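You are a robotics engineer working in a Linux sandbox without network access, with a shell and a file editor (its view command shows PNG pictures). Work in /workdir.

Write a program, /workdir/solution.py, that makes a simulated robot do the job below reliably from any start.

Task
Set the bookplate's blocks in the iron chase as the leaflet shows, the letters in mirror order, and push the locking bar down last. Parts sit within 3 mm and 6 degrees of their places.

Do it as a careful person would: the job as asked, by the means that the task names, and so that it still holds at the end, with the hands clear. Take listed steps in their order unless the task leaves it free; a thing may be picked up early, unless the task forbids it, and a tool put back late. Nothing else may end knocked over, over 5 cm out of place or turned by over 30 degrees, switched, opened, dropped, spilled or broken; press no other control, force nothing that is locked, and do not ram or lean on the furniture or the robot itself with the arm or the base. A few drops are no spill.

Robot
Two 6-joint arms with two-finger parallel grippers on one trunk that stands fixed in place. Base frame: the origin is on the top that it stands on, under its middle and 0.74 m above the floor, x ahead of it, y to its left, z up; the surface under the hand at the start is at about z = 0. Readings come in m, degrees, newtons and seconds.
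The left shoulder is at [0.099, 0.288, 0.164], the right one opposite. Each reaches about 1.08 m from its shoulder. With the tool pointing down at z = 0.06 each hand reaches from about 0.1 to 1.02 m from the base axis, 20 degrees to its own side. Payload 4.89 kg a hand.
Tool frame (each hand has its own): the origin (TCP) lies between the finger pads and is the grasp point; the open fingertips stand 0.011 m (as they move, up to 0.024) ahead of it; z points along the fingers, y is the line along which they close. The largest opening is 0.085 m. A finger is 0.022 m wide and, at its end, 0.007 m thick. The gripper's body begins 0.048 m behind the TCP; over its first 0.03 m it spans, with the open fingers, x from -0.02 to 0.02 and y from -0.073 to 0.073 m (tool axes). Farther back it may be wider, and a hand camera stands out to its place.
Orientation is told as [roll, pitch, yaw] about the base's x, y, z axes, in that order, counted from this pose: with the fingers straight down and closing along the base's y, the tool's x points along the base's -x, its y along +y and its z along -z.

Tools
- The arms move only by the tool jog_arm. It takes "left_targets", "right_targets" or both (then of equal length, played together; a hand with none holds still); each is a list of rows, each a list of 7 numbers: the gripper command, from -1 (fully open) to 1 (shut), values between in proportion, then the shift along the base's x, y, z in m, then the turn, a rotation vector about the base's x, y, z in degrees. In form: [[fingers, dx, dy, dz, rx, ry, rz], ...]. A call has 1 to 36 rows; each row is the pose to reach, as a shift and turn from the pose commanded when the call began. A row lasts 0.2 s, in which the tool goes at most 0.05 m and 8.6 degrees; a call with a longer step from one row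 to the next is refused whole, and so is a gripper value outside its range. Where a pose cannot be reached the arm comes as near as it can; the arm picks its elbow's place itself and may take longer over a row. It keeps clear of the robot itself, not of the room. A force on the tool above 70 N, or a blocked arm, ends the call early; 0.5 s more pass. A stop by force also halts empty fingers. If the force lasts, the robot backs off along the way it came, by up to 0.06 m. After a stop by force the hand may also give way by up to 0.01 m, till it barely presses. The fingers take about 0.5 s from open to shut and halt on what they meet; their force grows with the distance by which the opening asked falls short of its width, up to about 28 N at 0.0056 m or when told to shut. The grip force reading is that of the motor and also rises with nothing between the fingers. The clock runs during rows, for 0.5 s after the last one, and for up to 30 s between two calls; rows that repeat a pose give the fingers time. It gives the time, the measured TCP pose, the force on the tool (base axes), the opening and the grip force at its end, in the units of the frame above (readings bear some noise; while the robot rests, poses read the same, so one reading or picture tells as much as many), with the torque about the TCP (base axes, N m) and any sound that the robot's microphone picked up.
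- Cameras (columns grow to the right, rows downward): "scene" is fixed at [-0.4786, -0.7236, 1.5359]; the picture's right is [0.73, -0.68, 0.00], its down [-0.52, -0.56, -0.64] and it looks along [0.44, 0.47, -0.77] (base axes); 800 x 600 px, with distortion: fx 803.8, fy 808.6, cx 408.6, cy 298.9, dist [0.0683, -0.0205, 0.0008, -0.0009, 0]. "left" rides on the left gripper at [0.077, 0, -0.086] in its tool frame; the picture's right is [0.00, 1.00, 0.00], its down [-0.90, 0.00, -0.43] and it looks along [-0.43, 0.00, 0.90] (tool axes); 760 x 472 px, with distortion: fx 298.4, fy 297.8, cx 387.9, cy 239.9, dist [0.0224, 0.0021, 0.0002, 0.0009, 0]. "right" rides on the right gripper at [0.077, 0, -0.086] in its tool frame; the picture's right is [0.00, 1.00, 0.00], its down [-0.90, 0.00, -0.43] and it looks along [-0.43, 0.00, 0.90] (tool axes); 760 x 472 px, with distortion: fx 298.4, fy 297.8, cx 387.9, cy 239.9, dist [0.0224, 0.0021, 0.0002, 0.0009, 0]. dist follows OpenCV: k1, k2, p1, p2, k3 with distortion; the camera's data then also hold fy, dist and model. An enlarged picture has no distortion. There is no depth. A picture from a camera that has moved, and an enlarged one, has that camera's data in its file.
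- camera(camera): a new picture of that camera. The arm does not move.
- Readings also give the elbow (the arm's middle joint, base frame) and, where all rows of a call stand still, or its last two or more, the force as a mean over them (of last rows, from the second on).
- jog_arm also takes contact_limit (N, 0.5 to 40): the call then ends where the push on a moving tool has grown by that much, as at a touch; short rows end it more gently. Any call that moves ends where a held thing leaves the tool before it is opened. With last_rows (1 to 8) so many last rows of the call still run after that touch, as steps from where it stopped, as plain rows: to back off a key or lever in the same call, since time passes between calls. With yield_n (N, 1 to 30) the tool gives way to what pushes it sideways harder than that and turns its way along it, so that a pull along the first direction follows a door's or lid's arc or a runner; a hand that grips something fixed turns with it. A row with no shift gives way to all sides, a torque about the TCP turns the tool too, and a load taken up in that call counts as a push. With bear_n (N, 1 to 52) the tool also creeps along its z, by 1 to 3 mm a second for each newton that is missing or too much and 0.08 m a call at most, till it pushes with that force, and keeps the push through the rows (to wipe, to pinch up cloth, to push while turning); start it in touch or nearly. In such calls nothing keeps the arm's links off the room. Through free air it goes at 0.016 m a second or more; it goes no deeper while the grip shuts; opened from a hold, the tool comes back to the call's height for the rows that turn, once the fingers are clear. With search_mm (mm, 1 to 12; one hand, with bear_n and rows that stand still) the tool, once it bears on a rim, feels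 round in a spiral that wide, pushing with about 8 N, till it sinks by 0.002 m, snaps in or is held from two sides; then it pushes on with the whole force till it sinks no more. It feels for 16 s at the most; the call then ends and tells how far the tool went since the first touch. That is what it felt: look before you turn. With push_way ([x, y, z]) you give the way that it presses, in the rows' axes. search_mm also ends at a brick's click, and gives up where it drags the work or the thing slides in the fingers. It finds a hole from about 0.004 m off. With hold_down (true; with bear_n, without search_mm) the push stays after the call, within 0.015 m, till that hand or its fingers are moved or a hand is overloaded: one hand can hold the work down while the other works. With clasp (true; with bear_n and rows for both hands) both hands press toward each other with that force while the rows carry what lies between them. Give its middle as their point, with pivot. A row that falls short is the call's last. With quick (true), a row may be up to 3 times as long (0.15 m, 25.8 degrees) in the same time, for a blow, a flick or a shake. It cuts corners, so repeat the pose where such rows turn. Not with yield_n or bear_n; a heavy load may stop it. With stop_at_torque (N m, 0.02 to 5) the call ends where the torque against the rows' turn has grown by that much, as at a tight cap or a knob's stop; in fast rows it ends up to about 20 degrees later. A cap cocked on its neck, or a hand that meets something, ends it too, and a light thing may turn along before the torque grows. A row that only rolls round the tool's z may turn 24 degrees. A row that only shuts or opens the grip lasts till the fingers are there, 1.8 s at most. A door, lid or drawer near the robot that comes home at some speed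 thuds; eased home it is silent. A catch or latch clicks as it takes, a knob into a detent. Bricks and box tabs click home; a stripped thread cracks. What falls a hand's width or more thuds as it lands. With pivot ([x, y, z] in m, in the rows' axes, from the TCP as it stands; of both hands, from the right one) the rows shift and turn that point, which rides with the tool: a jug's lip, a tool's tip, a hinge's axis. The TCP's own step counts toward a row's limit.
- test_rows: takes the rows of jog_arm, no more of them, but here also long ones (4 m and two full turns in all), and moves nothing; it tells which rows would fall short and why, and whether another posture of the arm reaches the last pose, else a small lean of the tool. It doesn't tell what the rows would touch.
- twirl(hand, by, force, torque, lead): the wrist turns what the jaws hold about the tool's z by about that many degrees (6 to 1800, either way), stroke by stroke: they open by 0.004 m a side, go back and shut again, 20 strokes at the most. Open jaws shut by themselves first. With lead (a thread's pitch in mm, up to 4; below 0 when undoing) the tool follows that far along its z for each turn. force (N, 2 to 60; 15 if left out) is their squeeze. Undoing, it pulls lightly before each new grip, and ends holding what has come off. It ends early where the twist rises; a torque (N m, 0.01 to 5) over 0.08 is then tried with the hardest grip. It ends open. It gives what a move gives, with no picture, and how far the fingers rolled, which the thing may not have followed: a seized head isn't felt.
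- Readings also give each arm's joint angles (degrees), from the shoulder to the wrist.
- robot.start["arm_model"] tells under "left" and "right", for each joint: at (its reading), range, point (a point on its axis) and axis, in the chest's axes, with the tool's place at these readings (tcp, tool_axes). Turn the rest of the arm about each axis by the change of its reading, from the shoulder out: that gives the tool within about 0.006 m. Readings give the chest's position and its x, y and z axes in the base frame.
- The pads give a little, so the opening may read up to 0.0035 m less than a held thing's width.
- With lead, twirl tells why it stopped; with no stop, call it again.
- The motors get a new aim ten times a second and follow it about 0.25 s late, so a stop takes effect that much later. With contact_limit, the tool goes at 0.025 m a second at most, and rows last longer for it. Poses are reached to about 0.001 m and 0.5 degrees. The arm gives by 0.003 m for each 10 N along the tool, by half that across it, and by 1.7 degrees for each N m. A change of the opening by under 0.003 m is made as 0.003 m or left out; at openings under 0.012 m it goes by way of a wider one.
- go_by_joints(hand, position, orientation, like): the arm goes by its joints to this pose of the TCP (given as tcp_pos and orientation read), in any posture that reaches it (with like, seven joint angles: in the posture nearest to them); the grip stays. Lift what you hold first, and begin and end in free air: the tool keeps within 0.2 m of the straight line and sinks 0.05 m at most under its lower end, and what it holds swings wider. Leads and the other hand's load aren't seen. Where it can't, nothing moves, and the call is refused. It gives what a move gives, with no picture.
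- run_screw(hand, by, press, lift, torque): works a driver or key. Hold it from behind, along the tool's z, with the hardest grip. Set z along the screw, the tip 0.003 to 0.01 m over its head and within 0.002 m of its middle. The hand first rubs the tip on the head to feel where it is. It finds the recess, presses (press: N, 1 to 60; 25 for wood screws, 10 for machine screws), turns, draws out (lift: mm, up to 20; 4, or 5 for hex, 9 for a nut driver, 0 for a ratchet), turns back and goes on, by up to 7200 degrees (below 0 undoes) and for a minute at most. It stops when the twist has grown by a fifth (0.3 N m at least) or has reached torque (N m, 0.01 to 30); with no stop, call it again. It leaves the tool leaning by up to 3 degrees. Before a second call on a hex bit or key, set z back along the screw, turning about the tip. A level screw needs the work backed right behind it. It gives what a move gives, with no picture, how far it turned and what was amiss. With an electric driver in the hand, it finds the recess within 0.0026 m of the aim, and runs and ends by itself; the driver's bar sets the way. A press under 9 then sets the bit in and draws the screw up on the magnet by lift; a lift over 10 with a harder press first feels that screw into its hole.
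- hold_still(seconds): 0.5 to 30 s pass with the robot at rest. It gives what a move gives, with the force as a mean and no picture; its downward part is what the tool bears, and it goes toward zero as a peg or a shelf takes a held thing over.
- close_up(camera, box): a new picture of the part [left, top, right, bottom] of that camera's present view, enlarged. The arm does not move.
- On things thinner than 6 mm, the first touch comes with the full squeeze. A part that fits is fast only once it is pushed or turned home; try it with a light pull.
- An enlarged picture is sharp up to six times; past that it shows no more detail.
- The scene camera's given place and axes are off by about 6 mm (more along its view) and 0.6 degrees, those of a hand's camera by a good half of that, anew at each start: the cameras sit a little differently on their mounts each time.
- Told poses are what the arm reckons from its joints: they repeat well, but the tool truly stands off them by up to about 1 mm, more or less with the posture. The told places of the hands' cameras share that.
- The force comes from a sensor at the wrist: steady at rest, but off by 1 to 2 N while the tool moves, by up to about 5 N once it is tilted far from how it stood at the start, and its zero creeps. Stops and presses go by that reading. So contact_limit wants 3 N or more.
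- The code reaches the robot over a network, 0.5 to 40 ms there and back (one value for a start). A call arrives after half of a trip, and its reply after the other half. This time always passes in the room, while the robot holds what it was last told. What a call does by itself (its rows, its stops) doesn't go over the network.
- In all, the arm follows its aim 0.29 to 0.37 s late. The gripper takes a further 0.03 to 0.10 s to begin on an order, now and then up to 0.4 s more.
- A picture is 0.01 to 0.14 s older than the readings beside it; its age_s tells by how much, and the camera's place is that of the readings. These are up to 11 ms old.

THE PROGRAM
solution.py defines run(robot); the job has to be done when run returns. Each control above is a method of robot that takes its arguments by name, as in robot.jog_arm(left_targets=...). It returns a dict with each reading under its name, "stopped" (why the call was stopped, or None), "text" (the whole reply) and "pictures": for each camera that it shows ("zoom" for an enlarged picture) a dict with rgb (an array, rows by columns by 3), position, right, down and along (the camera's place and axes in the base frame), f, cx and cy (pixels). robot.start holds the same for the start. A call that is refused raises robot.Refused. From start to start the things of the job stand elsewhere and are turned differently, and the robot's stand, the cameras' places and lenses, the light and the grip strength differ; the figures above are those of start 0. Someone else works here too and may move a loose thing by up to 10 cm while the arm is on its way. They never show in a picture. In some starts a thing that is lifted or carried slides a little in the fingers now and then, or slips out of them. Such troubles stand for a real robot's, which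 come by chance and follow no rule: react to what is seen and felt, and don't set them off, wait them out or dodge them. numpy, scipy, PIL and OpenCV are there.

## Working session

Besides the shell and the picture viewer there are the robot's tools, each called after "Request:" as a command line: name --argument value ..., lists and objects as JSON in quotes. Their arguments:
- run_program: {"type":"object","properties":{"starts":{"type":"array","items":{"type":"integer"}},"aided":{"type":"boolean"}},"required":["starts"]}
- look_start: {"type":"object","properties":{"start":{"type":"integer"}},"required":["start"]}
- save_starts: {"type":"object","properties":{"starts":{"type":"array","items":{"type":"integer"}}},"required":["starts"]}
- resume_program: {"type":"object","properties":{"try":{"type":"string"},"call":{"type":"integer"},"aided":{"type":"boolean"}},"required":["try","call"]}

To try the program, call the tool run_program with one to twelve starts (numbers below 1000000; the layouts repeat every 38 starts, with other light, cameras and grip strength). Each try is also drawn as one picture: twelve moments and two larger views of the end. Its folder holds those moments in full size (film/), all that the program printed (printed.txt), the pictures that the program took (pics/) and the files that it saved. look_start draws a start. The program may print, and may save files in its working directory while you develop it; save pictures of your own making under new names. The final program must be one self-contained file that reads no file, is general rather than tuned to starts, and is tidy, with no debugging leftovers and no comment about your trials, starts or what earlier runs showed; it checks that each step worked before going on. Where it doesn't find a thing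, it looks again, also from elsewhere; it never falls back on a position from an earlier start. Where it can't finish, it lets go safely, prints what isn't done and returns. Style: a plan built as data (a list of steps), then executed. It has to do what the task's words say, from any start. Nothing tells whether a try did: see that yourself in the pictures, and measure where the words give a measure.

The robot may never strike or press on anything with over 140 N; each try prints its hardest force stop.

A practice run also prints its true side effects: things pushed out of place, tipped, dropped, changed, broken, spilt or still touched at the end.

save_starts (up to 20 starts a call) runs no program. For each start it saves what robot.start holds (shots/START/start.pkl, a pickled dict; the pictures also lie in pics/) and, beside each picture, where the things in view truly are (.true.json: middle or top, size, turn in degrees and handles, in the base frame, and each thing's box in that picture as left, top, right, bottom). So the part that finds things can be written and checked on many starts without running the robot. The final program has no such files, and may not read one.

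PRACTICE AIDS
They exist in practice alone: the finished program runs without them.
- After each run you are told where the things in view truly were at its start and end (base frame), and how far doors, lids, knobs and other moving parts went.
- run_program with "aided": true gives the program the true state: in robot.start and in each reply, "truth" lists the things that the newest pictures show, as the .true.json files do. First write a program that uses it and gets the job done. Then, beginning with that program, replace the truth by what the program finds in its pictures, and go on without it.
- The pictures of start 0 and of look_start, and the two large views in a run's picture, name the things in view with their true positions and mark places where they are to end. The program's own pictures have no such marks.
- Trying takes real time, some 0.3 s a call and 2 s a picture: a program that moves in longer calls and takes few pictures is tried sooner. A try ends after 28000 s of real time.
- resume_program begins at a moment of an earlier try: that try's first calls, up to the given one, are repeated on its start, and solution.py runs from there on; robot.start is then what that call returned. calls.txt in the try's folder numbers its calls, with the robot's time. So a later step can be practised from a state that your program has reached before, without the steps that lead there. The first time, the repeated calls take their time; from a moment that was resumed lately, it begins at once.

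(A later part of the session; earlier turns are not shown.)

```bash
cd /workdir; cat src/h_bench.py src/i_plan.py
```

```text
# ----------------------------------------------------------------------------------------------
# The bench: what is known about it, moving over it, and looking at it
# ----------------------------------------------------------------------------------------------

NO_BALLS = np.zeros((0, 4))
MAST = np.array([[0, 0, z, 0.05] for z in np.arange(0.03, 0.9, 0.06)])
FAMILIES = [["strip", "bar"], ["fern", "flower"], ["E", "X", "space", "L", "I", "B", "R", "S"]]
FAMILY_COUNTS = [2, 3, 9]
# Wide views as (target, eye), told for the left arm; the later ones are for looking again.
SURVEYS = [[((0.39, 0.25, 0), (0.33, 0.25, 0.42)), ((0.22, 0.22, 0), (0.30, 0.20, 0.40))],
           [((0.36, 0.14, 0), (0.28, 0.08, 0.40)), ((0.18, 0.32, 0), (0.38, 0.40, 0.40))],
           [((0.34, 0.36, 0), (0.38, 0.44, 0.44)), ((0.16, 0.16, 0), (0.26, 0.04, 0.42))]]


def family_of(block):
    return next(k for k, names in enumerate(FAMILIES) if block.name in names)


def block_balls(block, pose):
    """Points all over a block, as balls."""
    axes = [np.linspace(-half, half, 2 + int(half / (8 * MM))) for half in block.half]
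    points = pose(np.stack(np.meshgrid(*axes), -1).reshape(-1, 3))
    return np.c_[points, np.zeros(len(points))]


class Bench:
    """The two arms and the things round them."""

    def __init__(self, robot):
        self.arms = [Arm(robot, "left"), Arm(robot, "right")]
        self.parked = set()
        self.chase = None
        self.boards, self.cloths = [], []
        self.leaflet = Solid.spanning(Pose(), (0.44, 0.8), (-0.36, 0.36), (0, 0.28))  # until it is seen
        self.loose = []  # the parts that lie about
        self.done = []   # the steps that are done
        self.surveys = 0

    @property
    def parts(self):
        return self.loose + [Part(step.block, self.chase @ step.place)
                             for step in self.done if step.way != "press"]

    def in_chase(self, points):
        return Chase.solids(self.chase)[0].covers(points)

    def other(self, arm):
        return self.arms[arm is self.arms[0]]

    def arms_for(self, point):
        """Both arms, the nearer one first."""
        return sorted(self.arms, key=lambda arm: np.linalg.norm(arm.chain.base - point))

    # -- room to move ---------------------------------------------------------------------------

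    def solids(self, but=None):
        parts = [solid for part in self.parts if part is not but for solid in solids_of(part)]
        chase = Chase.solids(self.chase) if self.chase else []
        return [WINDOW, self.leaflet] + self.cloths + self.boards + chase + parts

    @staticmethod
    def room(balls, solids):
        """The least distance of the balls from the table and from the solids."""
        return min([np.min(balls[:, 2] - balls[:, 3])]
                   + [np.min(solid.distance(balls[:, :3]) - balls[:, 3]) for solid in solids])

    def robot_balls(self, arm, q):
        """What stands near the table of the robot itself, with one arm at q and the other parked."""
        other = self.other(arm)
        return np.r_[MAST, arm.chain.balls(q)[0], other.chain.balls(self.parking(other))[0]]

    def elbow_room(self, arm, balls, q):
        """The least distance of the balls from the robot itself."""
        robot = self.robot_balls(arm, q)
        return np.min(cdist(balls[:, :3], robot[:, :3]) - balls[:, 3:] - robot[:, 3])

    def free(self, arm, poses, angles, gap, solids, margin, load=NO_BALLS):
        """Whether the hand, its load and the arm are clear of everything at all the poses."""
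        hand = np.r_[gripper_balls(gap), CAMERA_BALLS, load]
        balls = [carried(pose, hand) for pose in poses]
        if self.room(np.concatenate(balls), solids) < margin:
            return False
        if self.room(np.concatenate([arm.chain.balls(q)[1] for q in angles]), solids) < 5 * MM:
            return False
        return all(self.elbow_room(arm, hand, q) > 3 * MM for hand, q in zip(balls, angles))

    def route(self, arm, goal, load):
        """The lowest clear way, in three legs: up, across and down. None if there is none."""
        start, q_goal, solids = arm.pose, arm.chain.solve(goal), self.solids() + [WORK_AREA]
        if q_goal is None:
            return None
        gap = FULL_OPENING * (1 - arm.fingers) / 2 if not len(load) else arm.gap
        lowest = min(start.p[2], goal.p[2])
        for level in [lowest] + [z for z in (0.06, 0.075, 0.09, 0.11, 0.15, 0.2, 0.27, 0.35) if z > lowest]:
            up, down = (pose.shifted(Z * max(0, level - pose.p[2])) for pose in (start, goal))
            q_up, q_down = arm.chain.solve(up, arm.q), arm.chain.solve(down, q_goal)
            if q_up is None or q_down is None:
                continue
            poses, angles = arm.sweep(up, q_up, down, q_down)
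            dense = [a.between(b, s) for a, b in zip([up] + poses, poses) for s in (0.33, 0.67, 1)]
            if (self.free(arm, poses, angles, gap, solids, 9 * MM, load) and self.room(np.concatenate(
                    [carried(pose, np.r_[gripper_balls(gap), load]) for pose in dense]), solids) > 8 * MM):
                return [arm.line(start, up)[:None if up.p[2] > start.p[2] else 0], poses,
                        arm.line(down, goal)[:None if down.p[2] > goal.p[2] else 0]]
        return None

    def way_to(self, arm, goal, load=NO_BALLS, beyond=()):
        """A route from where the arm stands that the robot can follow, and on to further poses."""
        legs = self.route(arm, goal, load)
        return legs if legs and arm.can_follow(sum(legs, []) + list(beyond)) else None

    @staticmethod
    def follow(arm, legs):
        if not legs:
            raise Trouble("there is no clear way")
        for leg in legs:
            arm.play(leg)

    def go(self, arm, goal, load=NO_BALLS):
        self.follow(arm, self.way_to(arm, goal, load))

    @staticmethod
    def resting(arm):
        return Pose([0.42, arm.sign * 0.45, 0.34], TOOL_DOWN)

    @functools.lru_cache
    def parking(self, arm):
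        """Joint angles with the arm swung round to the back of its base."""
        q = arm.chain.solve(Pose(arm.chain.base + [0.46, 0, 0.5], TOOL_DOWN))
        q[0] = math.radians(155) * arm.sign * arm.chain.axes[0][2]
        return q

    def swing(self, arm, q):
        self.follow(arm, [arm.sweep(arm.pose, arm.q, arm.chain.forward(q)[0], q)[0]])

    def park(self, arm):
        if arm not in self.parked:
            self.go(arm, self.resting(arm))
            self.swing(arm, self.parking(arm))
            self.parked.add(arm)

    def use(self, arm):
        """Gives one arm the table to itself."""
        self.park(self.other(arm))
        if arm in self.parked:
            self.parked.remove(arm)
            self.swing(arm, arm.chain.solve(self.resting(arm)))
        return arm

    # -- taking pictures ------------------------------------------------------------------------

    def snap(self, arm, target, span, screens=NO_BALLS):
        return arm.picture(target, span, np.r_[self.robot_balls(arm, arm.q), screens])

    def view_from(self, arm, target, span, options):
        """A picture from the first (eye, yaw) that is in reach and has a clear sight, or None."""
        around = target + np.array([compass(a) for a in range(0, 360, 60)]) * span / 6
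        solids, asked = self.solids(), 0
        for eye, yaw in options:
            pose = arm.looking(target, eye, yaw)
            wrist = pose([0, 0, -0.24]) - arm.chain.base
            q = arm.chain.solve(pose) if np.linalg.norm(wrist[:2]) > 0.26 else None
            if (q is None or screened(eye, around, self.robot_balls(arm, q)).any()
                    or not self.free(arm, [pose], [q], FULL_OPENING, solids, 25 * MM)):
                continue
            legs = self.way_to(arm, pose)
            if legs:
                self.follow(arm, legs)
                return self.snap(arm, target, span)
            asked += 1
            if asked > 6:
                break
        return None

    def view_along(self, arm, target, span, azimuth, slant, views=()):
        """A picture from about one direction, and from a new one as against the views so far."""
        def direction(azimuth, slant):
            return compass(azimuth) * math.sin(math.radians(slant)) + Z * math.cos(math.radians(slant))

        distance = np.clip(1.2 * span + 0.1, 0.23, 0.33)
        now, options = heading(-arm.pose.R[:, 0]), []
        for a in range(0, 360, 20):
            for s in (slant, slant + 10, slant + 20, slant - 10):
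                way = direction(azimuth + a, s)
                if all(angle_between(way, view.pose.p - target) > 22 for view in views):
                    options += [(angle_between(way, direction(azimuth, slant)) + abs(spin) / 30,
                                 target + way * distance, now + spin) for spin in (0, 70, -70, 140, -140)]
        options.sort(key=lambda option: option[0])
        return self.view_from(arm, target, span, [option[1:] for option in options])

    def view_pair(self, arm, target, span, azimuth, slant, views=()):
        """The views so far, and two more from opposite sides."""
        views = list(views)
        near = abs(wrap(heading(arm.pose.p - target) - azimuth)) < 90
        for side in (0, 180) if near else (180, 0):
            views += filter(None, [self.view_along(arm, target, span, azimuth + side, slant, views)])
        return views

    def wide_views(self, arm):
        self.use(arm)
        arm.fingers, views, mirror = -1.0, [], np.array([1, arm.sign, 1])
        for target, eye in SURVEYS[self.surveys % len(SURVEYS)]:
            pose = arm.looking(target * mirror, eye * mirror, 0)
            legs = self.way_to(arm, pose)
            if legs:
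                self.follow(arm, legs)
                views.append(self.snap(arm, target * mirror, 0.4))
        return views

    # -- finding things -------------------------------------------------------------------------

    def survey(self):
        """Charts the table: the boards, the leaflet, the duster and the chase. Returns the views."""
        views = []
        for arm in sorted(self.arms, key=lambda arm: arm in self.parked):
            views += self.wide_views(arm)
        self.surveys += 1
        if not views:
            raise Trouble("the table can't be looked at")
        chart = Chart(views)
        score, leaflet = chart.leaflet()
        self.leaflet = leaflet if score > 0.5 else self.leaflet
        boards = [chart.board(half, (chart.CELLS[..., 1] * side > 0.08) & (chart.CELLS[..., 0] < 0.45))
                  for side, half in BOARDS.items()]
        boards = [board for score, board in boards if score > 0.4]
        self.boards = max(self.boards, boards, key=len)
        self.cloths = chart.cloths()
        score, chase = chart.chase(self.boards)
        debug('survey', 'chase %.2f' % score, chase.p / MM, round(chase.yaw), len(boards), 'boards', len(self.cloths), 'cloths')
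        if score < 0.45:
            raise Trouble("the chase is not to be seen")
        if not self.chase or np.linalg.norm(chase.p - self.chase.p) > 6 * MM or chase.degrees_to(self.chase) > 4:
            self.chase = chase
        return views

    def calibrate(self, arm):
        """Measures the camera's mount on the chase, seen with the wrist turned four ways."""
        self.use(arm)
        views, out = [], heading(self.chase.p - arm.chain.base)
        for spin, height, back in ((-135, 0.30, 0), (-45, 0.22, 0.08), (45, 0.30, 0.12), (135, 0.22, 0)):
            options = [(self.chase.p + Z * (height + up) - compass(out + spin + more) * back, out + spin + more)
                       for up in (0, 0.05) for more in (0, -20, 20)]
            views += filter(None, [self.view_from(arm, self.chase.p, 0.25, options)])
        if len(views) < 3:
            raise Trouble("the chase can't be seen from enough sides")
        pose = calibrate(arm, self.chase, views)
        fits = [fit_pose(Chase, pose, [view], [1 * MM], (1e-5,) * 6)[1] for view in views]
        debug('calibrated', arm.side, pose.p / MM, round(pose.yaw, 1), np.array(fits) * 100)
        if np.mean(fits) < 0.55 or min(fits) < 0.2:
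            arm.mount_error = Pose()
            raise Trouble("the chase is no longer where it was")
        self.chase, arm.calibrated = pose, True

    def measure_chase(self, views):
        """The chase's pose as the views show it near its last place, and how well it fits."""
        pose, fit = fit_pose(Chase, self.chase, views, np.array([4, 4, 2.5, 1.5, 1, 0.7]) * MM, FLAT)
        debug('chase', (self.chase.inv() @ pose).p / MM, round(wrap(pose.yaw - self.chase.yaw), 2), 'fit %.2f' % fit)
        return Pose([*pose.p[:2], 0], turn(Z, pose.yaw)), fit

    def grounds(self, point):
        """The heights at which a part can lie flat about a point."""
        if self.in_chase(point):
            return [Chase.FLOOR]
        near = [board for board in self.boards if board.distance(point * [1, 1, 0]) < 25 * MM]
        return [BOARD_HEIGHT] * bool(near) + [0.0]

    def inspect(self, spot, radius, families):
        """Looks closely at a spot. Returns the part of one of the families there, or None."""
        arm = self.use(self.arms_for(spot)[0])
        arm.fingers = -1.0
        spot = np.array([*spot[:2], 0.016])
        span = max(0.1, 2 * radius + 0.04)
        views = self.view_pair(arm, spot, span, heading(spot - arm.chain.base) + 90, 17)
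        known, grounds = self.parts, self.grounds(spot)
        for family in sorted(families) if views else ():
            blocks = [BLOCKS[name] for name in FAMILIES[family]]
            play = np.clip(abs(radius - blocks[0].radius) + 8 * MM, 12 * MM, 28 * MM)
            best, *others = recognise(views, spot, blocks, play, known, grounds)
            if best.likeness < 0.3:
                continue
            doubt = any(o.score > 0.97 * best.score and not o.same_reading(best) for o in others)
            if doubt or not best.upright or np.linalg.norm(best.pose.p[:2] - spot[:2]) > 15 * MM:
                across = best.pose.R[:, 2] if 40 < best.pose.tilt < 140 else np.cross(Z, views[0].pose.p - spot)
                views = self.view_pair(arm, best.pose.p, span, heading(across), 18 if best.upright else 35, views)
                best, *others = recognise(views, best.pose.p, blocks, 8 * MM, known, grounds)
            debug('seen', best.block.name, best.pose.p / MM, 'yaw %.1f tilt %.1f flat %d like %.2f fit %.2f score %.0f' % (best.pose.yaw, best.pose.tilt, best.flat, best.likeness, best.fit, best.score), [(o.block.name, round(o.pose.tilt), round(o.score)) for o in others if not o.same_reading(best)][:1], len(views))
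            if best.likeness > 0.3 and best.fit > 0.2:
                self.loose.append(best)
                return best
        debug('nothing at', spot / MM)
        return None

    def lacking(self):
        """The families of which not all parts are known."""
        counts = np.bincount([family_of(part.block) for part in self.parts], minlength=3)
        return [k for k in range(3) if counts[k] < FAMILY_COUNTS[k]]

    def take_stock(self, views):
        """Drops the parts that the wide views no longer show, and inspects all unexplained wood."""
        def shown(part):
            patches = [Patch(view, part.pose.p, 1.1 * part.block.radius, 1 * MM) for view in views
                       if view.sees(part.corners).all()]
            return not patches or max(patch.likeness(part.block, part.pose) for patch in patches) > 0.2

        self.loose = [part for part in self.loose if shown(part)]
        chart, tried = Chart(views), []
        while self.lacking():
            explained = [self.leaflet, Chase.label(self.chase)] + self.cloths + [
                solid for part in self.parts for solid in solids_of(part)]
            blobs = [blob for blob in chart.blobs(explained, self.boards)
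                     if all(np.linalg.norm(blob[0] - spot) > 8 * MM for spot in tried)]
            if not blobs:
                break
            at_hand = [blob for blob in blobs if self.arms_for(blob[0])[0] not in self.parked and blob[2] > 300 * MM ** 2]
            spot, radius, _ = (at_hand or blobs)[0]
            tried.append(spot)
            self.inspect(spot, radius, self.lacking())


# ----------------------------------------------------------------------------------------------
# The plan
# ----------------------------------------------------------------------------------------------

@dataclass(eq=False)
class Step:
    """Something to do with one block at (u, v) in the chase; u runs to the right, v to the head."""
    way: str
    block: Block
    u: float
    v: float

    @property
    def place(self):
        return Pose([self.u, self.v, Chase.FLOOR + self.block.half[2]])

    def __str__(self):
        return f"{self.way} {self.block.name}"


def row(head, *entries):
    """The steps for a row of (way, block) from right to left, under the line v = head (mm)."""
    steps, right = [], Chase.INNER[0] - 0.2 * MM
    for way, name in entries:
        block = BLOCKS[name]
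        steps.append(Step(way, block, right - block.half[0], head * MM - block.half[1]))
        right -= 2 * block.half[0] + 0.05 * MM
    return steps


# "slide" a block up to its right neighbour; "drop" the last one of a row into the gap that is left;
# "lay" the strip and push it up; "fit" the bar into its channel; "press" it down.
PLAN = [*row(60.4, ("slide", "flower"), ("slide", "fern"), ("drop", "flower")),
        *row(8.3, ("lay", "strip")),
        *row(-5.8, ("slide", "E"), ("slide", "X"), ("slide", "space"), ("slide", "L"), ("slide", "I"),
             ("slide", "B"), ("slide", "R"), ("slide", "I"), ("drop", "S")),
        *row(-39.9, ("fit", "bar")),
        *row(-39.9, ("press", "bar"))]
```

```bash
cd /workdir; cat src/j_grips.py src/k_handle.py src/x_debug.py
```

```text
# ----------------------------------------------------------------------------------------------
# Grips
# ----------------------------------------------------------------------------------------------

KNOB = np.array([0, 0, 27 * MM])  # the middle of the head of the bar's knob
KNOB_WIDTH = 16 * MM


@dataclass
class Grip:
    """Where the tool stands in a block's frame, and how wide the block is there."""
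    tool: Pose
    width: float
    askew: bool = False  # across corners, so the block may turn as the fingers shut

    @staticmethod
    def at(tips, closing, pointing, width, askew=False):
        axes = np.array([np.cross(closing, pointing), closing, pointing]).T
        return Grip(Pose(tips - pointing * tip_lead(width), axes), width, askew)

    def holds_at(self, gap):
        return (8 * MM if self.askew else self.width - 4 * MM) < gap < self.width + 2 * MM


@dataclass
class Transfer:
    """A way to lift a part and lay it down with its direction `up` on top."""
    cost: float
    grip: Grip
    up: np.ndarray
    tilt: np.ndarray  # a rest of the turn, left for its weight to finish


def leaning(up, toward, degrees):
    """The direction in which the fingers point when the hand leans to one side."""
    return -up * math.cos(math.radians(degrees)) - toward * math.sin(math.radians(degrees))


def pad_sink(degrees):
    """How far a corner of a leaning fingertip lies under its middle."""
    return PAD_HALF_WIDTH * math.sin(math.radians(abs(degrees)))


def setting_grips(block):
    """Grips with which the fingers stay clear of the walls and of what is set already."""
    x, y, z = block.half
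    if block.name == "bar":
        return [Grip.at(KNOB - Z * 5 * MM, closing, -Z, KNOB_WIDTH) for closing in (X, -X)]
    depth = {0: 9 * MM, 1: 8 * MM, 2: 5.5 * MM}[family_of(block)]
    aside = min(0, x - 1.5 * MM - PAD_HALF_WIDTH)
    return [Grip.at(np.array([aside, 0, z - depth]), closing, -Z, 2 * y) for closing in (Y, -Y)]


def shifts(part):
    """Transfers that leave a part on the face that it lies on."""
    block, up = part.block, part.up
    relief = Z * (block.top - block.half[2]) / 2 * bool(block.rims)
    half = block.half + relief
    for grip in setting_grips(block) if part.upright else ():
        yield Transfer(40, grip, up, np.eye(3))
    for axis, skew, lean, lift in itertools.product(
            [axis for axis in np.eye(3) if not axis @ up], (0, 17, -17, 34, -34),
            (0, 15, -15, 30, -30, 45, -45), (0, 5 * MM)):
        closing = turn(up, skew) @ axis
        side, width = np.cross(up, closing), 2 * np.abs(closing) @ half
        pointing = leaning(up, side, lean)
        tips = relief * (1 - np.abs(up)) + up * (
            lift + max(-5 * MM, 3 * MM + pad_sink(lean) - np.abs(up) @ block.half))
        holds = []
        if width < 0.07 and not (skew and block.radius > 0.05):
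            slides = {"strip": (0, 25, -25, 50, -50), "bar": (25, -25, 50, -50)}.get(block.name, (0,))
            holds += [(abs(slide) / 3 + abs(skew), tips + side * slide * MM, width, bool(skew))
                      for slide in slides]
        if block.name == "bar" and part.upright and not lift:
            holds.append((0, KNOB + pointing * 5 * MM, KNOB_WIDTH, False))
        for cost, tips, width, askew in holds:
            cost += abs(lean) / 2 + lift / MM + width / MM / 10 + 10 * (closing @ relief != 0)
            for sense in (1, -1):
                yield Transfer(cost, Grip.at(tips, closing * sense, pointing, width, askew), up, np.eye(3))


def rightings(part):
    """Transfers that give a fallen part a quarter turn toward standing upright."""
    block, up = part.block, part.up
    by_knob = block.name == "bar"
    for axis in (X, Y) if not part.upright else ():
        width = KNOB_WIDTH if by_knob else 2 * axis @ block.half
        if axis @ up or width > 0.07 or by_knob and (axis[1] or up[2]):
            continue
        side = np.cross(up, axis)
        goals = [Z] if block.crests and not up[2] else [side, -side]
        for goal, lean, rest, lift, sense in itertools.product(
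                goals, (0, 15, 30, 42, 57), (0, 9, 17), (0, 5 * MM), (1, -1)):
            tips = up * (lift + max(-5 * MM, 3 * MM + pad_sink(lean) - np.abs(up) @ block.half))
            tips += KNOB if by_knob else goal * max(
                0, 4 * MM + pad_sink(90 - lean - rest) - np.abs(goal) @ block.half)
            yield Transfer(abs(lean - 25) / 2 + rest + lift / MM,
                           Grip.at(tips, axis * sense, leaning(up, goal, lean), width), goal,
                           turn(np.cross(up, goal), rest))


# ----------------------------------------------------------------------------------------------
# Lifting parts and laying them down
# ----------------------------------------------------------------------------------------------

HOVER = 35 * MM


@dataclass
class Hold:
    """A block in a hand. seat is its pose in the tool's frame."""
    arm: Arm
    block: Block
    grip: Grip
    seat: Pose

    @property
    def pose(self):
        return self.arm.pose @ self.seat

    @property
    def load(self):
        return block_balls(self.block, self.seat)


class Handler(Bench):
    """Finds parts, lifts them and lays them down."""

    def __init__(self, robot):
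        super().__init__(robot)
        self.hold = None
        self.upsets = 0  # how often the present step has gone wrong
        self.dice = np.random.default_rng(0)

    def whim(self):
        """A random addition to a cost, so that a way that has failed isn't chosen for ever."""
        return self.dice.uniform(0, max(0, self.upsets - 1))

    def find(self, block):
        """The part that is the block, or a fallen one that may turn out to be it."""
        family = family_of(block)
        for _ in range(4):
            for part in [part for part in self.loose if not part.score]:
                self.loose.remove(part)
                self.inspect(part.pose.p, part.block.radius, [family_of(part.block)])
            matches = [part for part in self.loose if part.block is block
                       or not part.upright and family_of(part.block) == family]
            if matches:
                return min(matches, key=lambda part: (part.snags, not part.upright, part.block is not block))
            if family not in self.lacking():
                self.loose = [part for part in self.loose if family_of(part.block) != family]
            self.take_stock(self.survey())
        raise Trouble(f"the {block.name} block is not to be found")

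    # -- picking up -----------------------------------------------------------------------------

    def approach(self, arm, tool, width, solids):
        """An opening with which the fingers can come down to a grip, and the joint angles there."""
        margin = -0.7 * MM if self.in_chase(tool.p) else 2 * MM
        if (np.linalg.norm((tool([0, 0, -0.24]) - arm.chain.base)[:2]) < 0.22
                or self.room(carried(tool, np.r_[gripper_balls(width), CAMERA_BALLS]), solids) < margin - 0.5 * MM):
            return None, None
        q, poses = arm.chain.solve(tool), [tool.shifted(Z * up) for up in (0, 10 * MM, 20 * MM)]
        for opening in width + np.array([18, 12, 8]) * MM if q is not None else ():
            if opening < FULL_OPENING and self.free(arm, poses, [q] * 3, opening, solids, margin):
                return opening, q
        return None, None

    def way_down(self, arm, tool, opening):
        self.use(arm)
        arm.fingers = 1 - 2 * opening / FULL_OPENING
        return self.way_to(arm, tool.shifted(Z * HOVER), beyond=[tool])

    def confirm(self, arm, part):
        """Looks from just above whether a part still lies as it did."""
        vertical = np.abs(part.up) > 0.5
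        leeway = np.r_[np.where(vertical, 0.5 * MM, 5 * MM), np.where(vertical, 10, 1)]
        view = self.snap(arm, part.pose.p, 2.8 * part.block.radius)
        seen = fitted(part.block, part.pose, [view], leeway=leeway)
        off = part.pose.inv() @ seen.pose
        debug('hover', part.block.name, off.p / MM, np.degrees(rotvec(off.R)), 'fit %.2f like %.2f/%.2f' % (seen.fit, seen.likeness, part.likeness))
        if (seen.likeness < 0.5 * part.likeness or seen.fit < 0.15
                or np.linalg.norm((seen.pose.p - part.pose.p)[:2]) > 4 * MM):
            keep('hover_' + part.block.name, view, part.block, seen.pose)
            raise Trouble(f"the {part.block.name} block no longer lies where it did")

    def pick(self, arm, part, grip, legs):
        tool = part.pose @ grip.tool
        self.follow(arm, legs)
        self.loose.remove(part)
        self.confirm(arm, part)
        if arm.feel(tool, 3 * MM, limit=5):
            raise Trouble(f"the fingers met something on their way to the {part.block.name} block")
        arm.open_to(0)
        debug('gripped', part.block.name, 'gap %.1f of %.1f' % (arm.gap / MM, grip.width / MM), arm.force)
        if not grip.holds_at(arm.gap):
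            raise Trouble(f"the fingers missed the {part.block.name} block")
        self.hold = Hold(arm, part.block, grip, grip.tool.inv())
        arm.rise(20 * MM)

    # -- laying down ----------------------------------------------------------------------------

    def let_go(self, by):
        arm, self.hold = self.hold.arm, None
        arm.open_to(arm.gap + by)
        arm.rise(HOVER)

    def clearings(self, near, solids):
        """Free places on the table and on the boards, as (x, y, height), the best first."""
        spots = np.stack(np.meshgrid(np.arange(0.14, 0.47, 0.02), np.arange(-0.5, 0.51, 0.02), [0.0]),
                         -1).reshape(-1, 3)
        edge = np.full(len(spots), 1.0)
        for board in self.boards:
            spots[board.covers(spots), 2] = BOARD_HEIGHT
            beyond = np.abs(board.pose.inv()(spots))[:, :2] - board.half[:2]
            edge = np.minimum(edge, np.abs(beyond.max(axis=1)))
        things = [solid for solid in solids if all(solid is not board for board in self.boards)]
        space = np.min([solid.distance(spots + Z * 5 * MM) for solid in things], axis=0)
        reach = np.min([np.linalg.norm(spots - arm.chain.base, axis=1) for arm in self.arms], axis=0)
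        good = (edge > 25 * MM) & (space > 36 * MM) & (reach > 0.2) & (self.leaflet.distance(spots) > 0.08)
        cost = (np.linalg.norm(spots - near, axis=1) - 6 * np.minimum(space, 0.07)
                - 3 * np.minimum(edge, 0.04) + 0.2 * (reach < 0.29))
        return spots[good][np.argsort(cost[good])]

    def handy(self, part, solids):
        """Whether a part that lay so could be taken up for its next move."""
        grips = setting_grips(part.block) if part.upright else [
            way.grip for way in rightings(part) if 15 < way.cost < 17 or way.cost < 3]
        return any(self.approach(arm, part.pose @ grip.tool, grip.width, solids)[0]
                   for arm in self.arms for grip in grips)

    def landings(self, arm, block, transfer, start, solids):
        """Poses on free places in which a block can be let go."""
        grip, axes = transfer.grip, turning(transfer.up, Z) @ transfer.tilt
        lying = Pose(-Z * (block.corners @ axes[2]).min(), axes)
        hand = np.r_[gripper_balls(grip.width + 16 * MM), gripper_balls(grip.width), CAMERA_BALLS]
        if self.room(carried(lying @ grip.tool, hand), []) < 2 * MM:
            return
        footprint = lying(block_balls(block, Pose())[:, :3]) * [1, 1, 0]
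        halo = footprint + np.sign(footprint) * 10 * MM + Z * 3 * MM
        now = heading((start.R @ (axes @ grip.tool.R).T)[:, 0])
        for spot in self.clearings(start.p * [1, 1, 0], solids)[:160:2]:
            for spin in (0, 45, -45, 90, -90, 135, -135, 180):
                place = Pose(spot, turn(Z, now + spin))
                pose, tool = place @ lying, place @ lying @ grip.tool
                if (np.linalg.norm((tool([0, 0, -0.24]) - arm.chain.base)[:2]) < 0.27
                        or spot[2] > 0 and not any(board.covers(place(footprint * 0.8)).all() for board in self.boards)
                        or self.room(np.c_[place(halo), np.zeros(len(halo))], solids) < 2.5 * MM
                        or self.room(carried(tool, hand), solids) < 2 * MM):
                    continue
                q = arm.chain.solve(tool)
                if (q is not None and self.free(arm, [tool], [q], grip.width, solids, 2 * MM)
                        and self.handy(Part(block, Pose(pose.p, pose.R @ transfer.tilt.T)), solids)):
                    yield pose

    def put_down(self, transfer):
        """Lays the held block on a free place."""
        arm, block = self.hold.arm, self.hold.block
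        for pose in itertools.islice(self.landings(arm, block, transfer, arm.pose, self.solids()), 20):
            tool = pose @ transfer.grip.tool
            legs = self.way_to(arm, tool.shifted(Z * 20 * MM), self.hold.load, beyond=[tool])
            if legs:
                self.follow(arm, legs)
                touched = arm.feel(tool.shifted(-Z * 8 * MM), 1.5 * MM)
                debug('put down', block.name, pose.p / MM, touched, (arm.pose.p - tool.p) / MM)
                self.let_go(16 * MM)
                self.loose.append(Part(block, Pose(pose.p, pose.R @ transfer.tilt.T)))
                return
        raise Trouble("there is no free place to lay a block on")

    def restage(self, part):
        """Stands a part up, or moves it to where it is easier to take. Returns whether it did."""
        solids = self.solids(but=part)
        for kind in (rightings, shifts):
            options = {arm: [] for arm in self.arms_for(part.pose.p)}
            for transfer, (rank, arm) in itertools.product(kind(part), enumerate(options)):
                tool = part.pose @ transfer.grip.tool
                opening, q = self.approach(arm, tool, transfer.grip.width, solids)
                if opening:
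                    tight = max(0, 45 - self.elbow_room(arm, carried(tool, gripper_balls(opening)), q) / MM)
                    cost = (transfer.cost + 3 * tight + 15 * rank - (opening - transfer.grip.width) / MM
                            + 15 * self.whim())
                    options[arm].append((cost, transfer, tool, opening))
            for arm in sorted(options, key=lambda arm: min([math.inf] + [way[0] for way in options[arm]])):
                for _, transfer, tool, opening in sorted(options[arm], key=lambda way: way[0])[:30]:
                    if next(self.landings(arm, part.block, transfer, tool, solids), None):
                        legs = self.way_down(arm, tool, opening)
                        if legs:
                            debug('restage', kind.__name__, part.block.name, arm.side, 'lean %.0f' % angle_between(tool.R[:, 2], -Z), transfer.up, 'left %.0f' % angle_between(transfer.tilt @ transfer.up, transfer.up), 'askew', transfer.grip.askew)
                            self.pick(arm, part, transfer.grip, legs)
                            self.put_down(transfer)
                            return True
        return False

    def make_handy(self, part):
        """Restages a part, or else a neighbour that may be in the fingers' way."""
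        near = sorted(self.loose, key=lambda other: np.linalg.norm(other.pose.p - part.pose.p))
        for other in near[:3]:
            if (np.linalg.norm(other.pose.p - part.pose.p) < part.block.radius + other.block.radius + 0.05
                    and self.restage(other)):
                return
        part.snags += 1
        raise Trouble(f"the {part.block.name} block can't be gripped where it lies")

    def clear_hands(self):
        """Lays down what is held, and raises the hand."""
        for arm in [arm for arm in self.arms if arm not in self.parked]:
            if self.hold and self.hold.grip.holds_at(arm.gap):
                arm.rise(max(0.01, 0.04 - arm.pose(self.hold.load[:, :3])[:, 2].min()))
                up = Part(self.hold.block, self.hold.pose).up
                self.put_down(Transfer(0, Grip(self.hold.seat.inv(), arm.gap), up, np.eye(3)))
            else:
                if arm.fingers > 0.99 and arm.gap > 3 * MM:
                    arm.open_to(arm.gap + 8 * MM)
                arm.rise(max(0.0, 0.09 - arm.pose.p[2]))
        self.hold = None


import time as _time, re, sys as _sys, pickle as _pickle
np.set_printoptions(precision=1, suppress=True, linewidth=170)
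_CLOCK = {"t": 0.0, "n": 0, "k": 0}
_REC = []
_LAST = []
_print = print
def print(*a, **k):
    if a and str(a[0]).startswith(('All', 'Not done')): _LAST.append(a[0][:40])
    _print(*a, **k)
def debug(*a):
    print('%4d %4.0f' % (_CLOCK["n"], _CLOCK["t"]), *a)
def keep(tag, view, shape=None, pose=None):
    im = view.rgb.astype('uint8').copy()
    m = shape and match_edges(view, shape, pose, 0.0005)
    if m:
        for p, w in zip(view.project(pose(m.points)), m.weights):
            cv2.circle(im, tuple(np.int32(p * 16)), 24, (0, 255, 255) if w > .2 else (255, 0, 0), -1, cv2.LINE_AA, 4)
    cv2.imwrite('k%04d_%s.jpg' % (_CLOCK["n"], tag), im[:, :, ::-1])
_pr = lambda p: p and (p.p.copy(), p.R.copy())
_snap = Bench.snap
def _rec_snap(self, arm, target, span, *more):
    raw = {}
    pic = arm.picture
    view = _snap(self, arm, target, span, *more)
    stack, f = [], _sys._getframe(1)
    while f: stack.append(f.f_code.co_name); f = f.f_back
    hold = getattr(self, 'hold', None)
    _REC.append(dict(n=_CLOCK['n'], stack=stack, side=arm.side, told=_pr(view.told), f=view.f, centre=view.centre, screens=np.float32(view.screens),
        jpg=cv2.imencode('.jpg', _CLOCK['raw'][:, :, ::-1], [cv2.IMWRITE_JPEG_QUALITY, 96, cv2.IMWRITE_JPEG_SAMPLING_FACTOR, cv2.IMWRITE_JPEG_SAMPLING_FACTOR_444])[1],
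        target=np.array(target), span=span, chase=_pr(self.chase), mount=_pr(arm.mount_error), tool=_pr(arm.pose), gap=arm.gap,
        loose=[(p.block.name, _pr(p.pose)) for p in self.loose], placed=[PLAN.index(s) for s in self.done],
        boards=[(_pr(b.pose), b.half) for b in self.boards], leaflet=(_pr(self.leaflet.pose), self.leaflet.half),
        hold=hold and (hold.block.name, _pr(hold.seat))))
    return view
Bench.snap = _rec_snap
class _Spy:
    def __init__(s, r): s.r = r; s.start = r.start; s.Refused = r.Refused
    def __getattr__(s, n):
        def call(**k):
            rep = getattr(s.r, n)(**k); _CLOCK["n"] += 1; _CLOCK["t"] = rep.get("time", _CLOCK["t"])
            if n == 'close_up': _CLOCK['raw'] = np.uint8(rep['pictures']['zoom']['rgb'])
            if n == 'jog_arm':
                odd = [l for l in rep['text'].split('\n') if not re.match(r'(time|left_|right_|chest|stopped)', l) and 'joints allow' not in l and l.strip()]
                if odd or rep['stopped'] and 'force on the tool changed' not in rep['stopped']:
                    debug('   reply:', rep['stopped'], '|', ' '.join(odd)[:300], '|', {k: v for k, v in rep.items() if k.endswith(('tcp_pos', 'gap'))})
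            return rep
        return call
_run = run
def run(robot):
    import traceback
    t0 = _time.time()
    try: _run(_Spy(robot))
    except Exception: traceback.print_exc(file=_sys.stdout)
    _pickle.dump(_REC, open('rec.pkl', 'wb'))
    debug('END cpu %.0f wall %.0f' % (_time.process_time(), _time.time() - t0))
    print('.' * 2400, 'END calls', _CLOCK['n'], _LAST[-1:])
```

```bash
cd /workdir; W=200 ./lg 019_start45 380 470 | head -60; echo ------47; W=200 ./lg 019_start47 140 220 | tail -50; echo ------51; W=200 ./lg 019_start51 230 290 | tail -40
```

```text
 384  591 chase [-1.4 -0.4  0.5] 0.02 fit 0.89
 384  591   proof True E [0. 0. 0. 0.] like 0.72
 385  591 restage rightings X left lean 30 [0. 0. 1.] left 0 askew False
 387  595 hover X [-1.  -0.5 -0.7] [ 0.6 -0.1 -0.4] fit 0.54 like 0.83/0.92
 389  600 gripped X gap 33.8 of 34.0 [-0.2  0.6  1. ]
 396  614 put down X [340. 220.  18.] True [-0.4 -0.1  5.9]
 410  626 seen X [339.6 219.5  18.6] yaw -106.3 tilt 0.0 flat 1 like 0.83 fit 0.61 score 1010 [('X', 0, 960)] 4
 413  630 hover X [ 0.1 -0.7 -1. ] [-0.   0.3  0.1] fit 0.60 like 0.84/0.83
 415  635 gripped X gap 33.8 of 34.0 [-0.2 -0.1  1.2]
 419  639    reply: stopped in row 5 (left hand): the held thing left the tool; the commanded pose is now the measured one |  | {'left_tcp_pos': [0.3654, 0.1843, 0.0903], 'left_finger_gap': 0.0, 'righ
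Trying again: stopped in row 5 (left hand): the held thing left the tool; the commanded pose is now the measured one
 436  667 survey chase 0.74 [362.5  35.    0. ] 23 2 boards 1 cloths
 442  675 chase [ 0.6  0.5 -0.8] 0.27 fit 0.87
 448  682 nothing at [  20.  -163.8   16. ]
 448  682 nothing at [ 39.6 -15.4  16. ]
Trying again: there is no clear way
Trying again: there is no clear way
Trying again: there is no clear way
Trying again: there is no clear way
Trying again: there is no clear way
Trying again: there is no clear way
Trying again: there is no clear way
Trying again: there is no clear way
Trying again: there is no clear way
Trying again: there is no clear way
Trying again: there is no clear way
Trying again: there is no clear way
Stopped: the attempts to slide X are used up
Stopped: there is no clear way
Not done: slide X, slide space, slide L, slide I, slide B, slide R, slide I, drop S, fit bar, press bar
 460  701 END cpu 87 wall 838
........................................................................................................................................................................................................
------47
 143  208 seen strip [ 270.7 -282.4   13.9] yaw 87.8 tilt 0.0 flat 1 like 0.78 fit 0.43 score 2304 [('bar', 85, -207)] 4
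 146  212 hover flower [-0.3  0.6 -0.5] [0.  0.2 0.1] fit 0.74 like 0.80/0.74
 148  217 gripped flower gap 52.0 of 52.0 [0.4 0.2 0.1]
 154  223 chase [-0.9  2.  -0.2] -0.66 fit 0.91
 155  223 in hand flower [-0.2  1.  -0.8] [-0.   0.4 -0.3] 0.61/0.85
 158  230   bump [1. 0. 0.] True [-2.9 -3.9  2.8] [ 1.1  0.5 -0.3]
 159  232   bump [1. 0. 0.] True [-2.8 -4.   2.7] [ 1.5  0.7 -0.4]
 161  237   bump [0. 1. 0.] True [-2.9  1.6  3.3] [ 0.4  1.4 -0.3]
 163  240   bump [-0. -0. -1.] True [-3.   1.4 -0.1] [0.7 0.3 0.2]
 171  247 chase [-2.2  0.2  0.2] -0.09 fit 0.97
 171  247   proof True flower [0. 0. 0. 0.] like 0.81
 187  272 survey chase 0.67 [342.5 -65.    0. ] -167 2 boards 1 cloths
 197  296 nothing at [  20.  -162.5   16. ]
 197  296 nothing at [ 36.3 -21.2  16. ]
Trying again: there is no clear way
Trying again: there is no clear way
Trying again: there is no clear way
Trying again: there is no clear way
Trying again: there is no clear way
Trying again: there is no clear way
Trying again: there is no clear way
Trying again: there is no clear way
Trying again: there is no clear way
Trying again: there is no clear way
Trying again: there is no clear way
Trying again: there is no clear way
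Trying again: there is no clear way
Trying again: there is no clear way
Stopped: the attempts to slide fern are used up
Stopped: there is no clear way
Not done: slide fern, drop flower, lay strip, slide E, slide X, slide space, slide L, slide I, slide B, slide R, slide I, drop S, fit bar, press bar
 211  316 END cpu 57 wall 437
........................................................................................................................................................................................................
------51
 231  331 chase [0.1 0.4 0.4] 0.06 fit 0.97
 231  331   proof True flower [0. 0. 0. 0.] like 0.86
 234  334 hover strip [-0.8  0.4 -0.3] [-0.  -1.1 -0.2] fit 0.52 like 0.81/0.79
 236  339 gripped strip gap 14.1 of 14.0 [ 0.2 -0.1 -0.2]
 237  340    reply: stopped in row 3 (right hand): the held thing left the tool; the commanded pose is now the measured one |  | {'left_tcp_pos': [-0.2818, 0.7269, 0.4998], 'left_finger_gap': 0.0851, 
Trying again: stopped in row 3 (right hand): the held thing left the tool; the commanded pose is now the measured one
 254  368 survey chase 0.72 [290.   37.5   0. ] 169 2 boards 1 cloths
 260  375 chase [-0.7  0.1  0.5] 0.24 fit 0.94
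 267  386 nothing at [ -3.8 118.8  16. ]
Trying again: there is no clear way
Trying again: there is no clear way
Trying again: there is no clear way
Trying again: there is no clear way
Trying again: there is no clear way
Trying again: there is no clear way
Trying again: there is no clear way
Trying again: there is no clear way
Trying again: there is no clear way
Trying again: there is no clear way
Trying again: there is no clear way
Trying again: there is no clear way
Trying again: there is no clear way
Stopped: the attempts to lay strip are used up
Stopped: there is no clear way
Not done: lay strip, slide E, slide X, slide space, slide L, slide I, slide B, slide R, slide I, drop S, fit bar, press bar
 280  405 END cpu 61 wall 522
........................................................................................................................................................................................................
```

```bash
cd /workdir; cat src/g_room.py; cat rec.py
```

```text
# ----------------------------------------------------------------------------------------------
# The table and what stands on it
# ----------------------------------------------------------------------------------------------

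@dataclass
class Solid:
    """A box that the hand has to keep clear of."""
    pose: Pose
    half: np.ndarray

    @staticmethod
    def spanning(pose, *ranges):
        ranges = np.array(ranges, float)
        return Solid(pose @ Pose(ranges.mean(axis=1)), (ranges[:, 1] - ranges[:, 0]) / 2)

    @property
    def corners(self):
        return self.pose(self.half * [[i, j, k] for i in (-1, 1) for j in (-1, 1) for k in (-1, 1)])

    def distance(self, points):
        beyond = np.abs(self.pose.inv()(points)) - self.half
        return np.linalg.norm(np.maximum(beyond, 0), axis=-1) + np.minimum(beyond.max(axis=-1), 0)

    def covers(self, points):
        return np.all(np.abs(self.pose.inv()(points))[..., :2] < self.half[:2], axis=-1)


def solids_of(part):
    x, y, z = part.block.half
    solids = [Solid(part.pose, part.block.half)]
    for crest in part.block.crests:
        points = np.concatenate(crest.loops)
        solids.append(Solid.spanning(part.pose, *zip(points.min(axis=0), points.max(axis=0)),
                                     (z + crest.low, z + crest.high)))
    return solids


class Chase:
    """The iron chase. Its x runs to the right and its y to the head, with the label at the foot."""

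    OUTER = np.array([95.0, 76.6]) * MM
    INNER = np.array([79.0, 60.5]) * MM
    FLOOR, RIM = 6 * MM, 17 * MM
    CHAMFER = np.array([1.1, 2.4]) * MM
    LABEL = at_height(rectangle(22, 5.15) + [0, -68.65], 17.3) * MM
    spacing = 4 * MM

    @classmethod
    def edges(cls, eye):
        """The label's outline, and the outer rims that stand out against the felt."""
        edges = Edges.between(cls.LABEL, np.roll(cls.LABEL, -1, axis=0), [-Y, X, Y, -X], WARM,
                              cls.spacing, 1 * MM)
        for out in (X, -X, Y, -Y):
            half = np.abs(out[:2]) @ cls.OUTER
            if eye @ out < half - 2 * MM:
                away, up = max([(half - cls.CHAMFER[0], cls.RIM), (half, cls.RIM - cls.CHAMFER[1])],
                               key=lambda rim: (rim[0] - eye @ out) / (eye[2] - rim[1]))
                middle, along = out * away + Z * up, np.cross(Z, out) * 0.073
                edges += Edges.between(middle - along, middle + along, out, GREY, cls.spacing)
        return edges

    @classmethod
    def label(cls, pose):
        return Solid.spanning(pose, (-0.025, 0.025), (-0.076, -0.061), (cls.RIM, cls.RIM))

    @classmethod
    def solids(cls, pose):
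        """The floor, then the four walls."""
        (x, y), (i, j), up = cls.OUTER, cls.INNER, (-0.02, cls.RIM)
        return [Solid.spanning(pose, *ranges) for ranges in (
            ((-x, x), (-y, y), (-0.02, cls.FLOOR)), ((-x, -i), (-y, y), up), ((i, x), (-y, y), up),
            ((-x, x), (-y, -j), up), ((-x, x), (j, y), up))]


def calibrate(arm, chase, views):
    """Finds the chase and the error of the camera's mount together. Returns the chase's pose."""
    arm.mount_error = Pose()
    for reach in np.array([8, 6, 4, 3, 2, 1, 1]) * MM:
        matches = [m for m in (match_edges(view, Chase, chase, reach) for view in views) if m]
        before = arm.mount_error
        if not matches:
            break

        def misses(step):
            arm.mount_error, moved = before.nudged(step[6:]), chase.nudged(step[:6])
            return np.concatenate([m.misses(moved) for m in matches])

        def prior(step):
            moved, error = chase.nudged(step[:6]), before.nudged(step[6:])
            return np.r_[moved.p[2] / 0.0005, moved.R[2, :2] / 0.001, error.p / 0.005,
                         rotvec(error.R) / 0.01]

        step = solve_step(misses, np.concatenate([m.weights for m in matches]), 12, prior,
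                          max(1.0, 0.6 * reach * views[0].scale(chase.p)))
        arm.mount_error, chase = before.nudged(step[6:]), chase.nudged(step[:6])
    return chase


class Chart:
    """The table from above, laid together from wide views."""

    PITCH = 2.5 * MM
    LOW = np.array([-0.02, -0.62])
    CELLS = np.stack(np.meshgrid(np.arange(280), np.arange(496)), -1) * PITCH + LOW
    FELT, IRON, WOOD, CLOTH, INK = range(5)

    def __init__(self, views):
        self.views = views

    @functools.lru_cache(maxsize=8)
    def laid(self, view, height):
        """The layers of one view, from 0 to 1, and the cells that it shows."""
        light, warm, _, wood, felt = tones(view.rgb)
        cloth = ramp(warm, -0.09, -0.14)
        iron = 1 - np.max([felt, wood, cloth], axis=0)
        layers = [felt, iron, wood, cloth, iron * ramp(light, 270, 210)]
        points = np.dstack([self.CELLS, np.full(self.CELLS.shape[:2], height)])
        seen = view.sees(points, 1)
        at = np.float32(view.project(points))
        laid = np.dstack([cv2.remap(cv2.blur(layer, (3, 3)), at, None, cv2.INTER_LINEAR)
                          for layer in np.float32(layers)])
        return laid * seen[..., None], seen

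    @functools.lru_cache(maxsize=4)
    def merged(self, height):
        """The mean of the views, from -1 to 1; 0 where nothing was seen."""
        laid, seen = map(sum, zip(*(self.laid(view, height) for view in self.views)))
        return np.float32((2 * laid - seen[..., None]) / np.maximum(seen, 1)[..., None])

    def cells(self, points):
        return (np.asarray(points)[..., :2] - self.LOW) / self.PITCH

    def locate(self, areas, yaws, height, allowed):
        """The best place for a pattern of (layer, weight, outline) areas, and how well it fits."""
        layers = self.merged(height)
        half = int(max(np.linalg.norm(outline, axis=1).max() for *_, outline in areas) / self.PITCH) + 1
        layers = np.pad(layers, ((half, half), (half, half), (0, 0)))
        best = (-1.0, None)
        for yaw in yaws:
            pattern = np.zeros((4, 2 * half + 1, 2 * half + 1), np.float32)
            for layer, weight, outline in areas:
                fill(pattern[layer], [outline @ turn(Z, yaw)[:2, :2].T / self.PITCH + half], weight)
            scores = sum(cv2.matchTemplate(layers[:, :, k], pattern[k], cv2.TM_CCORR)
                         for k in {layer for layer, *_ in areas}) / np.abs(pattern).sum()
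            cell = np.unravel_index(np.where(allowed, scores, -1).argmax(), allowed.shape)
            if scores[cell] > best[0]:
                best = (scores[cell], Pose([*self.CELLS[cell], 0], turn(Z, yaw)))
        return best

    def chase(self, boards):
        areas = [(self.FELT, 1.5, rectangle(*Chase.OUTER + 8 * MM)), (self.FELT, -1, rectangle(*Chase.OUTER)),
                 (self.FELT, 0, rectangle(*Chase.INNER)), (self.IRON, 1, rectangle(*Chase.OUTER)),
                 (self.IRON, 0, rectangle(*Chase.INNER)), (self.IRON, 0, Chase.LABEL[:, :2]),
                 (self.WOOD, 8, Chase.LABEL[:, :2])]
        points = np.dstack([self.CELLS, np.zeros(self.CELLS.shape[:2])])
        allowed = np.all([board.distance(points) > 0.02 for board in boards + [WINDOW]], axis=0)
        yaw = self.locate(areas, range(0, 360, 6), Chase.RIM, allowed)[1].yaw
        return self.locate(areas, yaw + np.arange(-4, 5), Chase.RIM, allowed)

    def board(self, half, allowed):
        areas = [(self.FELT, 2, rectangle(*half + 8 * MM)), (self.FELT, -1, rectangle(*half)),
                 (self.WOOD, 3, rectangle(*half)), (self.WOOD, 0, rectangle(*half - 4 * MM)),
                 (self.FELT, -0.2, rectangle(*half - 15 * MM))]
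        score, pose = self.locate(areas, np.arange(-12, 12.1, 1.5), BOARD_HEIGHT, allowed)
        return score, Solid.spanning(pose, (-half[0], half[0]), (-half[1], half[1]), (-0.02, BOARD_HEIGHT))

    def leaflet(self):
        """The sloping front of the leaflet, which stands at the far side of the work."""
        areas = [(self.FELT, 1, rectangle(0.02, 0.25)), (self.FELT, -1, rectangle(0.01, 0.21) + [0.01, 0])]
        score, pose = self.locate(areas, np.arange(-20, 20.1, 2), 0.0, self.CELLS[..., 0] > 0.38)
        slope = pose @ Pose(R=turn(Y, -63))
        return score, Solid.spanning(slope, (0, 0.3), (-0.215, 0.215), (-0.2, 0))

    def cloths(self):
        mask = np.uint8(self.merged(0.025)[:, :, self.CLOTH] > 0)
        mask = cv2.morphologyEx(mask, cv2.MORPH_CLOSE, disc(7))
        solids = []
        for outline in cv2.findContours(mask, cv2.RETR_EXTERNAL, cv2.CHAIN_APPROX_SIMPLE)[0]:
            if cv2.contourArea(outline) * self.PITCH ** 2 > 0.003:
                middle, size, yaw = cv2.minAreaRect(outline)
                pose = Pose([*np.array(middle) * self.PITCH + self.LOW, 0], turn(Z, yaw))
                solids.append(Solid(pose, np.r_[np.array(size) * self.PITCH / 2, 0.06]))
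        return solids

    def blobs(self, explained, boards):
        """Middle, radius and area of each patch of wood that no solid or board's rim explains."""
        height, wood = 0.016, np.zeros(self.CELLS.shape[:2], np.uint8)
        rims = np.zeros_like(wood)
        for board in boards:
            cv2.polylines(rims, [cv2.convexHull(np.int32(np.round(self.cells(board.corners))))], True, 1, 9)
        for view in self.views:
            laid, eye = self.laid(view, height)[0], view.pose.p
            mask = np.uint8(laid[:, :, self.WOOD] > 0.4)
            mask = cv2.dilate(mask, disc(1)) & (laid[:, :, self.WOOD] + laid[:, :, self.INK] > 0.5)
            for solid in explained:
                rays = solid.corners - eye
                shade = self.cells(eye + rays * (height - eye[2]) / np.minimum(rays[:, 2:], -0.05))
                hull = np.int32(np.round(cv2.convexHull(np.float32(shade))))
                cv2.fillPoly(mask, [hull], 0)
                cv2.polylines(mask, [hull], True, 0, 2)
            mask = cv2.morphologyEx(mask, cv2.MORPH_CLOSE, disc(2))
            thick, thicker = (cv2.morphologyEx(mask, cv2.MORPH_OPEN, np.ones((n, n), np.uint8)) for n in (3, 5))
            wood |= np.where(rims, thicker, thick)
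        blobs = []
        for outline in cv2.findContours(wood, cv2.RETR_EXTERNAL, cv2.CHAIN_APPROX_NONE)[0]:
            middle, radius = cv2.minEnclosingCircle(outline)
            area = cv2.contourArea(outline) * self.PITCH ** 2
            spot = np.r_[np.array(middle) * self.PITCH + self.LOW, height]
            if area > 120 * MM ** 2 and radius * self.PITCH < 0.13 and WORK_AREA.covers(spot):
                blobs.append((spot, radius * self.PITCH, area))
        return sorted(blobs, key=lambda blob: -blob[2])


def disc(radius):
    return cv2.getStructuringElement(cv2.MORPH_ELLIPSE, (2 * radius + 1,) * 2)


WORK_AREA = Solid.spanning(Pose(), (-0.02, 0.6), (-0.56, 0.56), (0, 0.03))
WINDOW = Solid.spanning(Pose(), (0.68, 2), (-2, 2), (0, 2))
BOARD_HEIGHT = 8 * MM
BOARDS = {1: np.array([0.12, 0.10]), -1: np.array([0.13, 0.10])}  # half sizes, left and right
import pickle, glob, re, sys, types, os, numpy as np, cv2
cv2.setNumThreads(1)
np.set_printoptions(precision=1, suppress=True, linewidth=170)
FILES='a_base b_arm d_fit e_shapes f_find g_room h_bench i_plan j_grips k_handle l_job'.split()
S=types.ModuleType('S'); sys.modules['S']=S
S.debug=lambda *a:None; S.keep=lambda *a:None
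exec(compile(''.join(open(f'/workdir/src/{f}.py').read() for f in FILES),'S','exec'),S.__dict__)
globals().update({k:v for k,v in vars(S).items() if not k.startswith('__')})
def P(x): return x and Pose(*x)
class FakeArm:
    def __init__(s,side,m): s.side=side; s.mount_error=m; s.gains=None
def load(run):
    R=pickle.load(open(f'/workdir/runs/{run}/rec.pkl','rb'))
    arms={}
    for r in R: arms[r['side']]=FakeArm(r['side'],P(r['mount']))
    for r in R: r['arm']=arms[r['side']]; r['run']=run
    for side in arms: view(next(r for r in R if r['side']==side))
    return R
def raw(r): return cv2.imdecode(r['jpg'],1)[:,:,::-1]
def view(r):
    p,R=r['told']
    return View(dict(rgb=raw(r),f=r['f'],cx=r['centre'][0],cy=r['centre'][1],position=p,right=R[:,0],down=R[:,1],along=R[:,2]),r['arm'],r['screens'].astype(float))
def parts(r): return [Part(BLOCKS[n],P(p)) for n,p in r['loose']]+[Part(PLAN[k].block,P(r['chase'])@PLAN[k].place) for k in r['placed']]
def boards(r): return [Solid(P(p),h) for p,h in r['boards']]
def groups(R,name):
    "records of each call of a function"
    out=[];last=None
    for r in R:
        if name in r['stack']:
            key=(len(r['loose']),)
            if last is not None and out and len(out[-1])<4 and last[0]==key and np.linalg.norm(r['target']-last[1])<0.03: out[-1].append(r)
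            else: out.append([r])
            last=(key,r['target'])
        else: last=None
    return out
def mont(ims,out,cols,w,labels=None):
    ims=[cv2.resize(np.uint8(np.clip(i,0,255)),(w,int(w*i.shape[0]/i.shape[1])),interpolation=cv2.INTER_AREA) for i in ims]
    h=max(i.shape[0] for i in ims); M=np.zeros((h*((len(ims)+cols-1)//cols),w*cols,3),np.uint8)
    for k,i in enumerate(ims):
        i=i.copy()
        if labels: cv2.putText(i,str(labels[k]),(3,12),0,0.42,(255,255,0),1,cv2.LINE_AA)
        M[k//cols*h:k//cols*h+i.shape[0],k%cols*w:k%cols*w+w]=i
    cv2.imwrite(out,M[:,:,::-1])
def draw(v,shape,pose):
    im=np.uint8(np.clip(v.rgb,0,255)).copy(); m=match_edges(v,shape,pose,0.0005)
    if m:
        for p,w in zip(v.project(pose(m.points)),m.weights): cv2.circle(im,tuple(np.int32(p*16)),24,(0,255,255) if w>.2 else (255,0,0),-1,cv2.LINE_AA,4)
    return im
```

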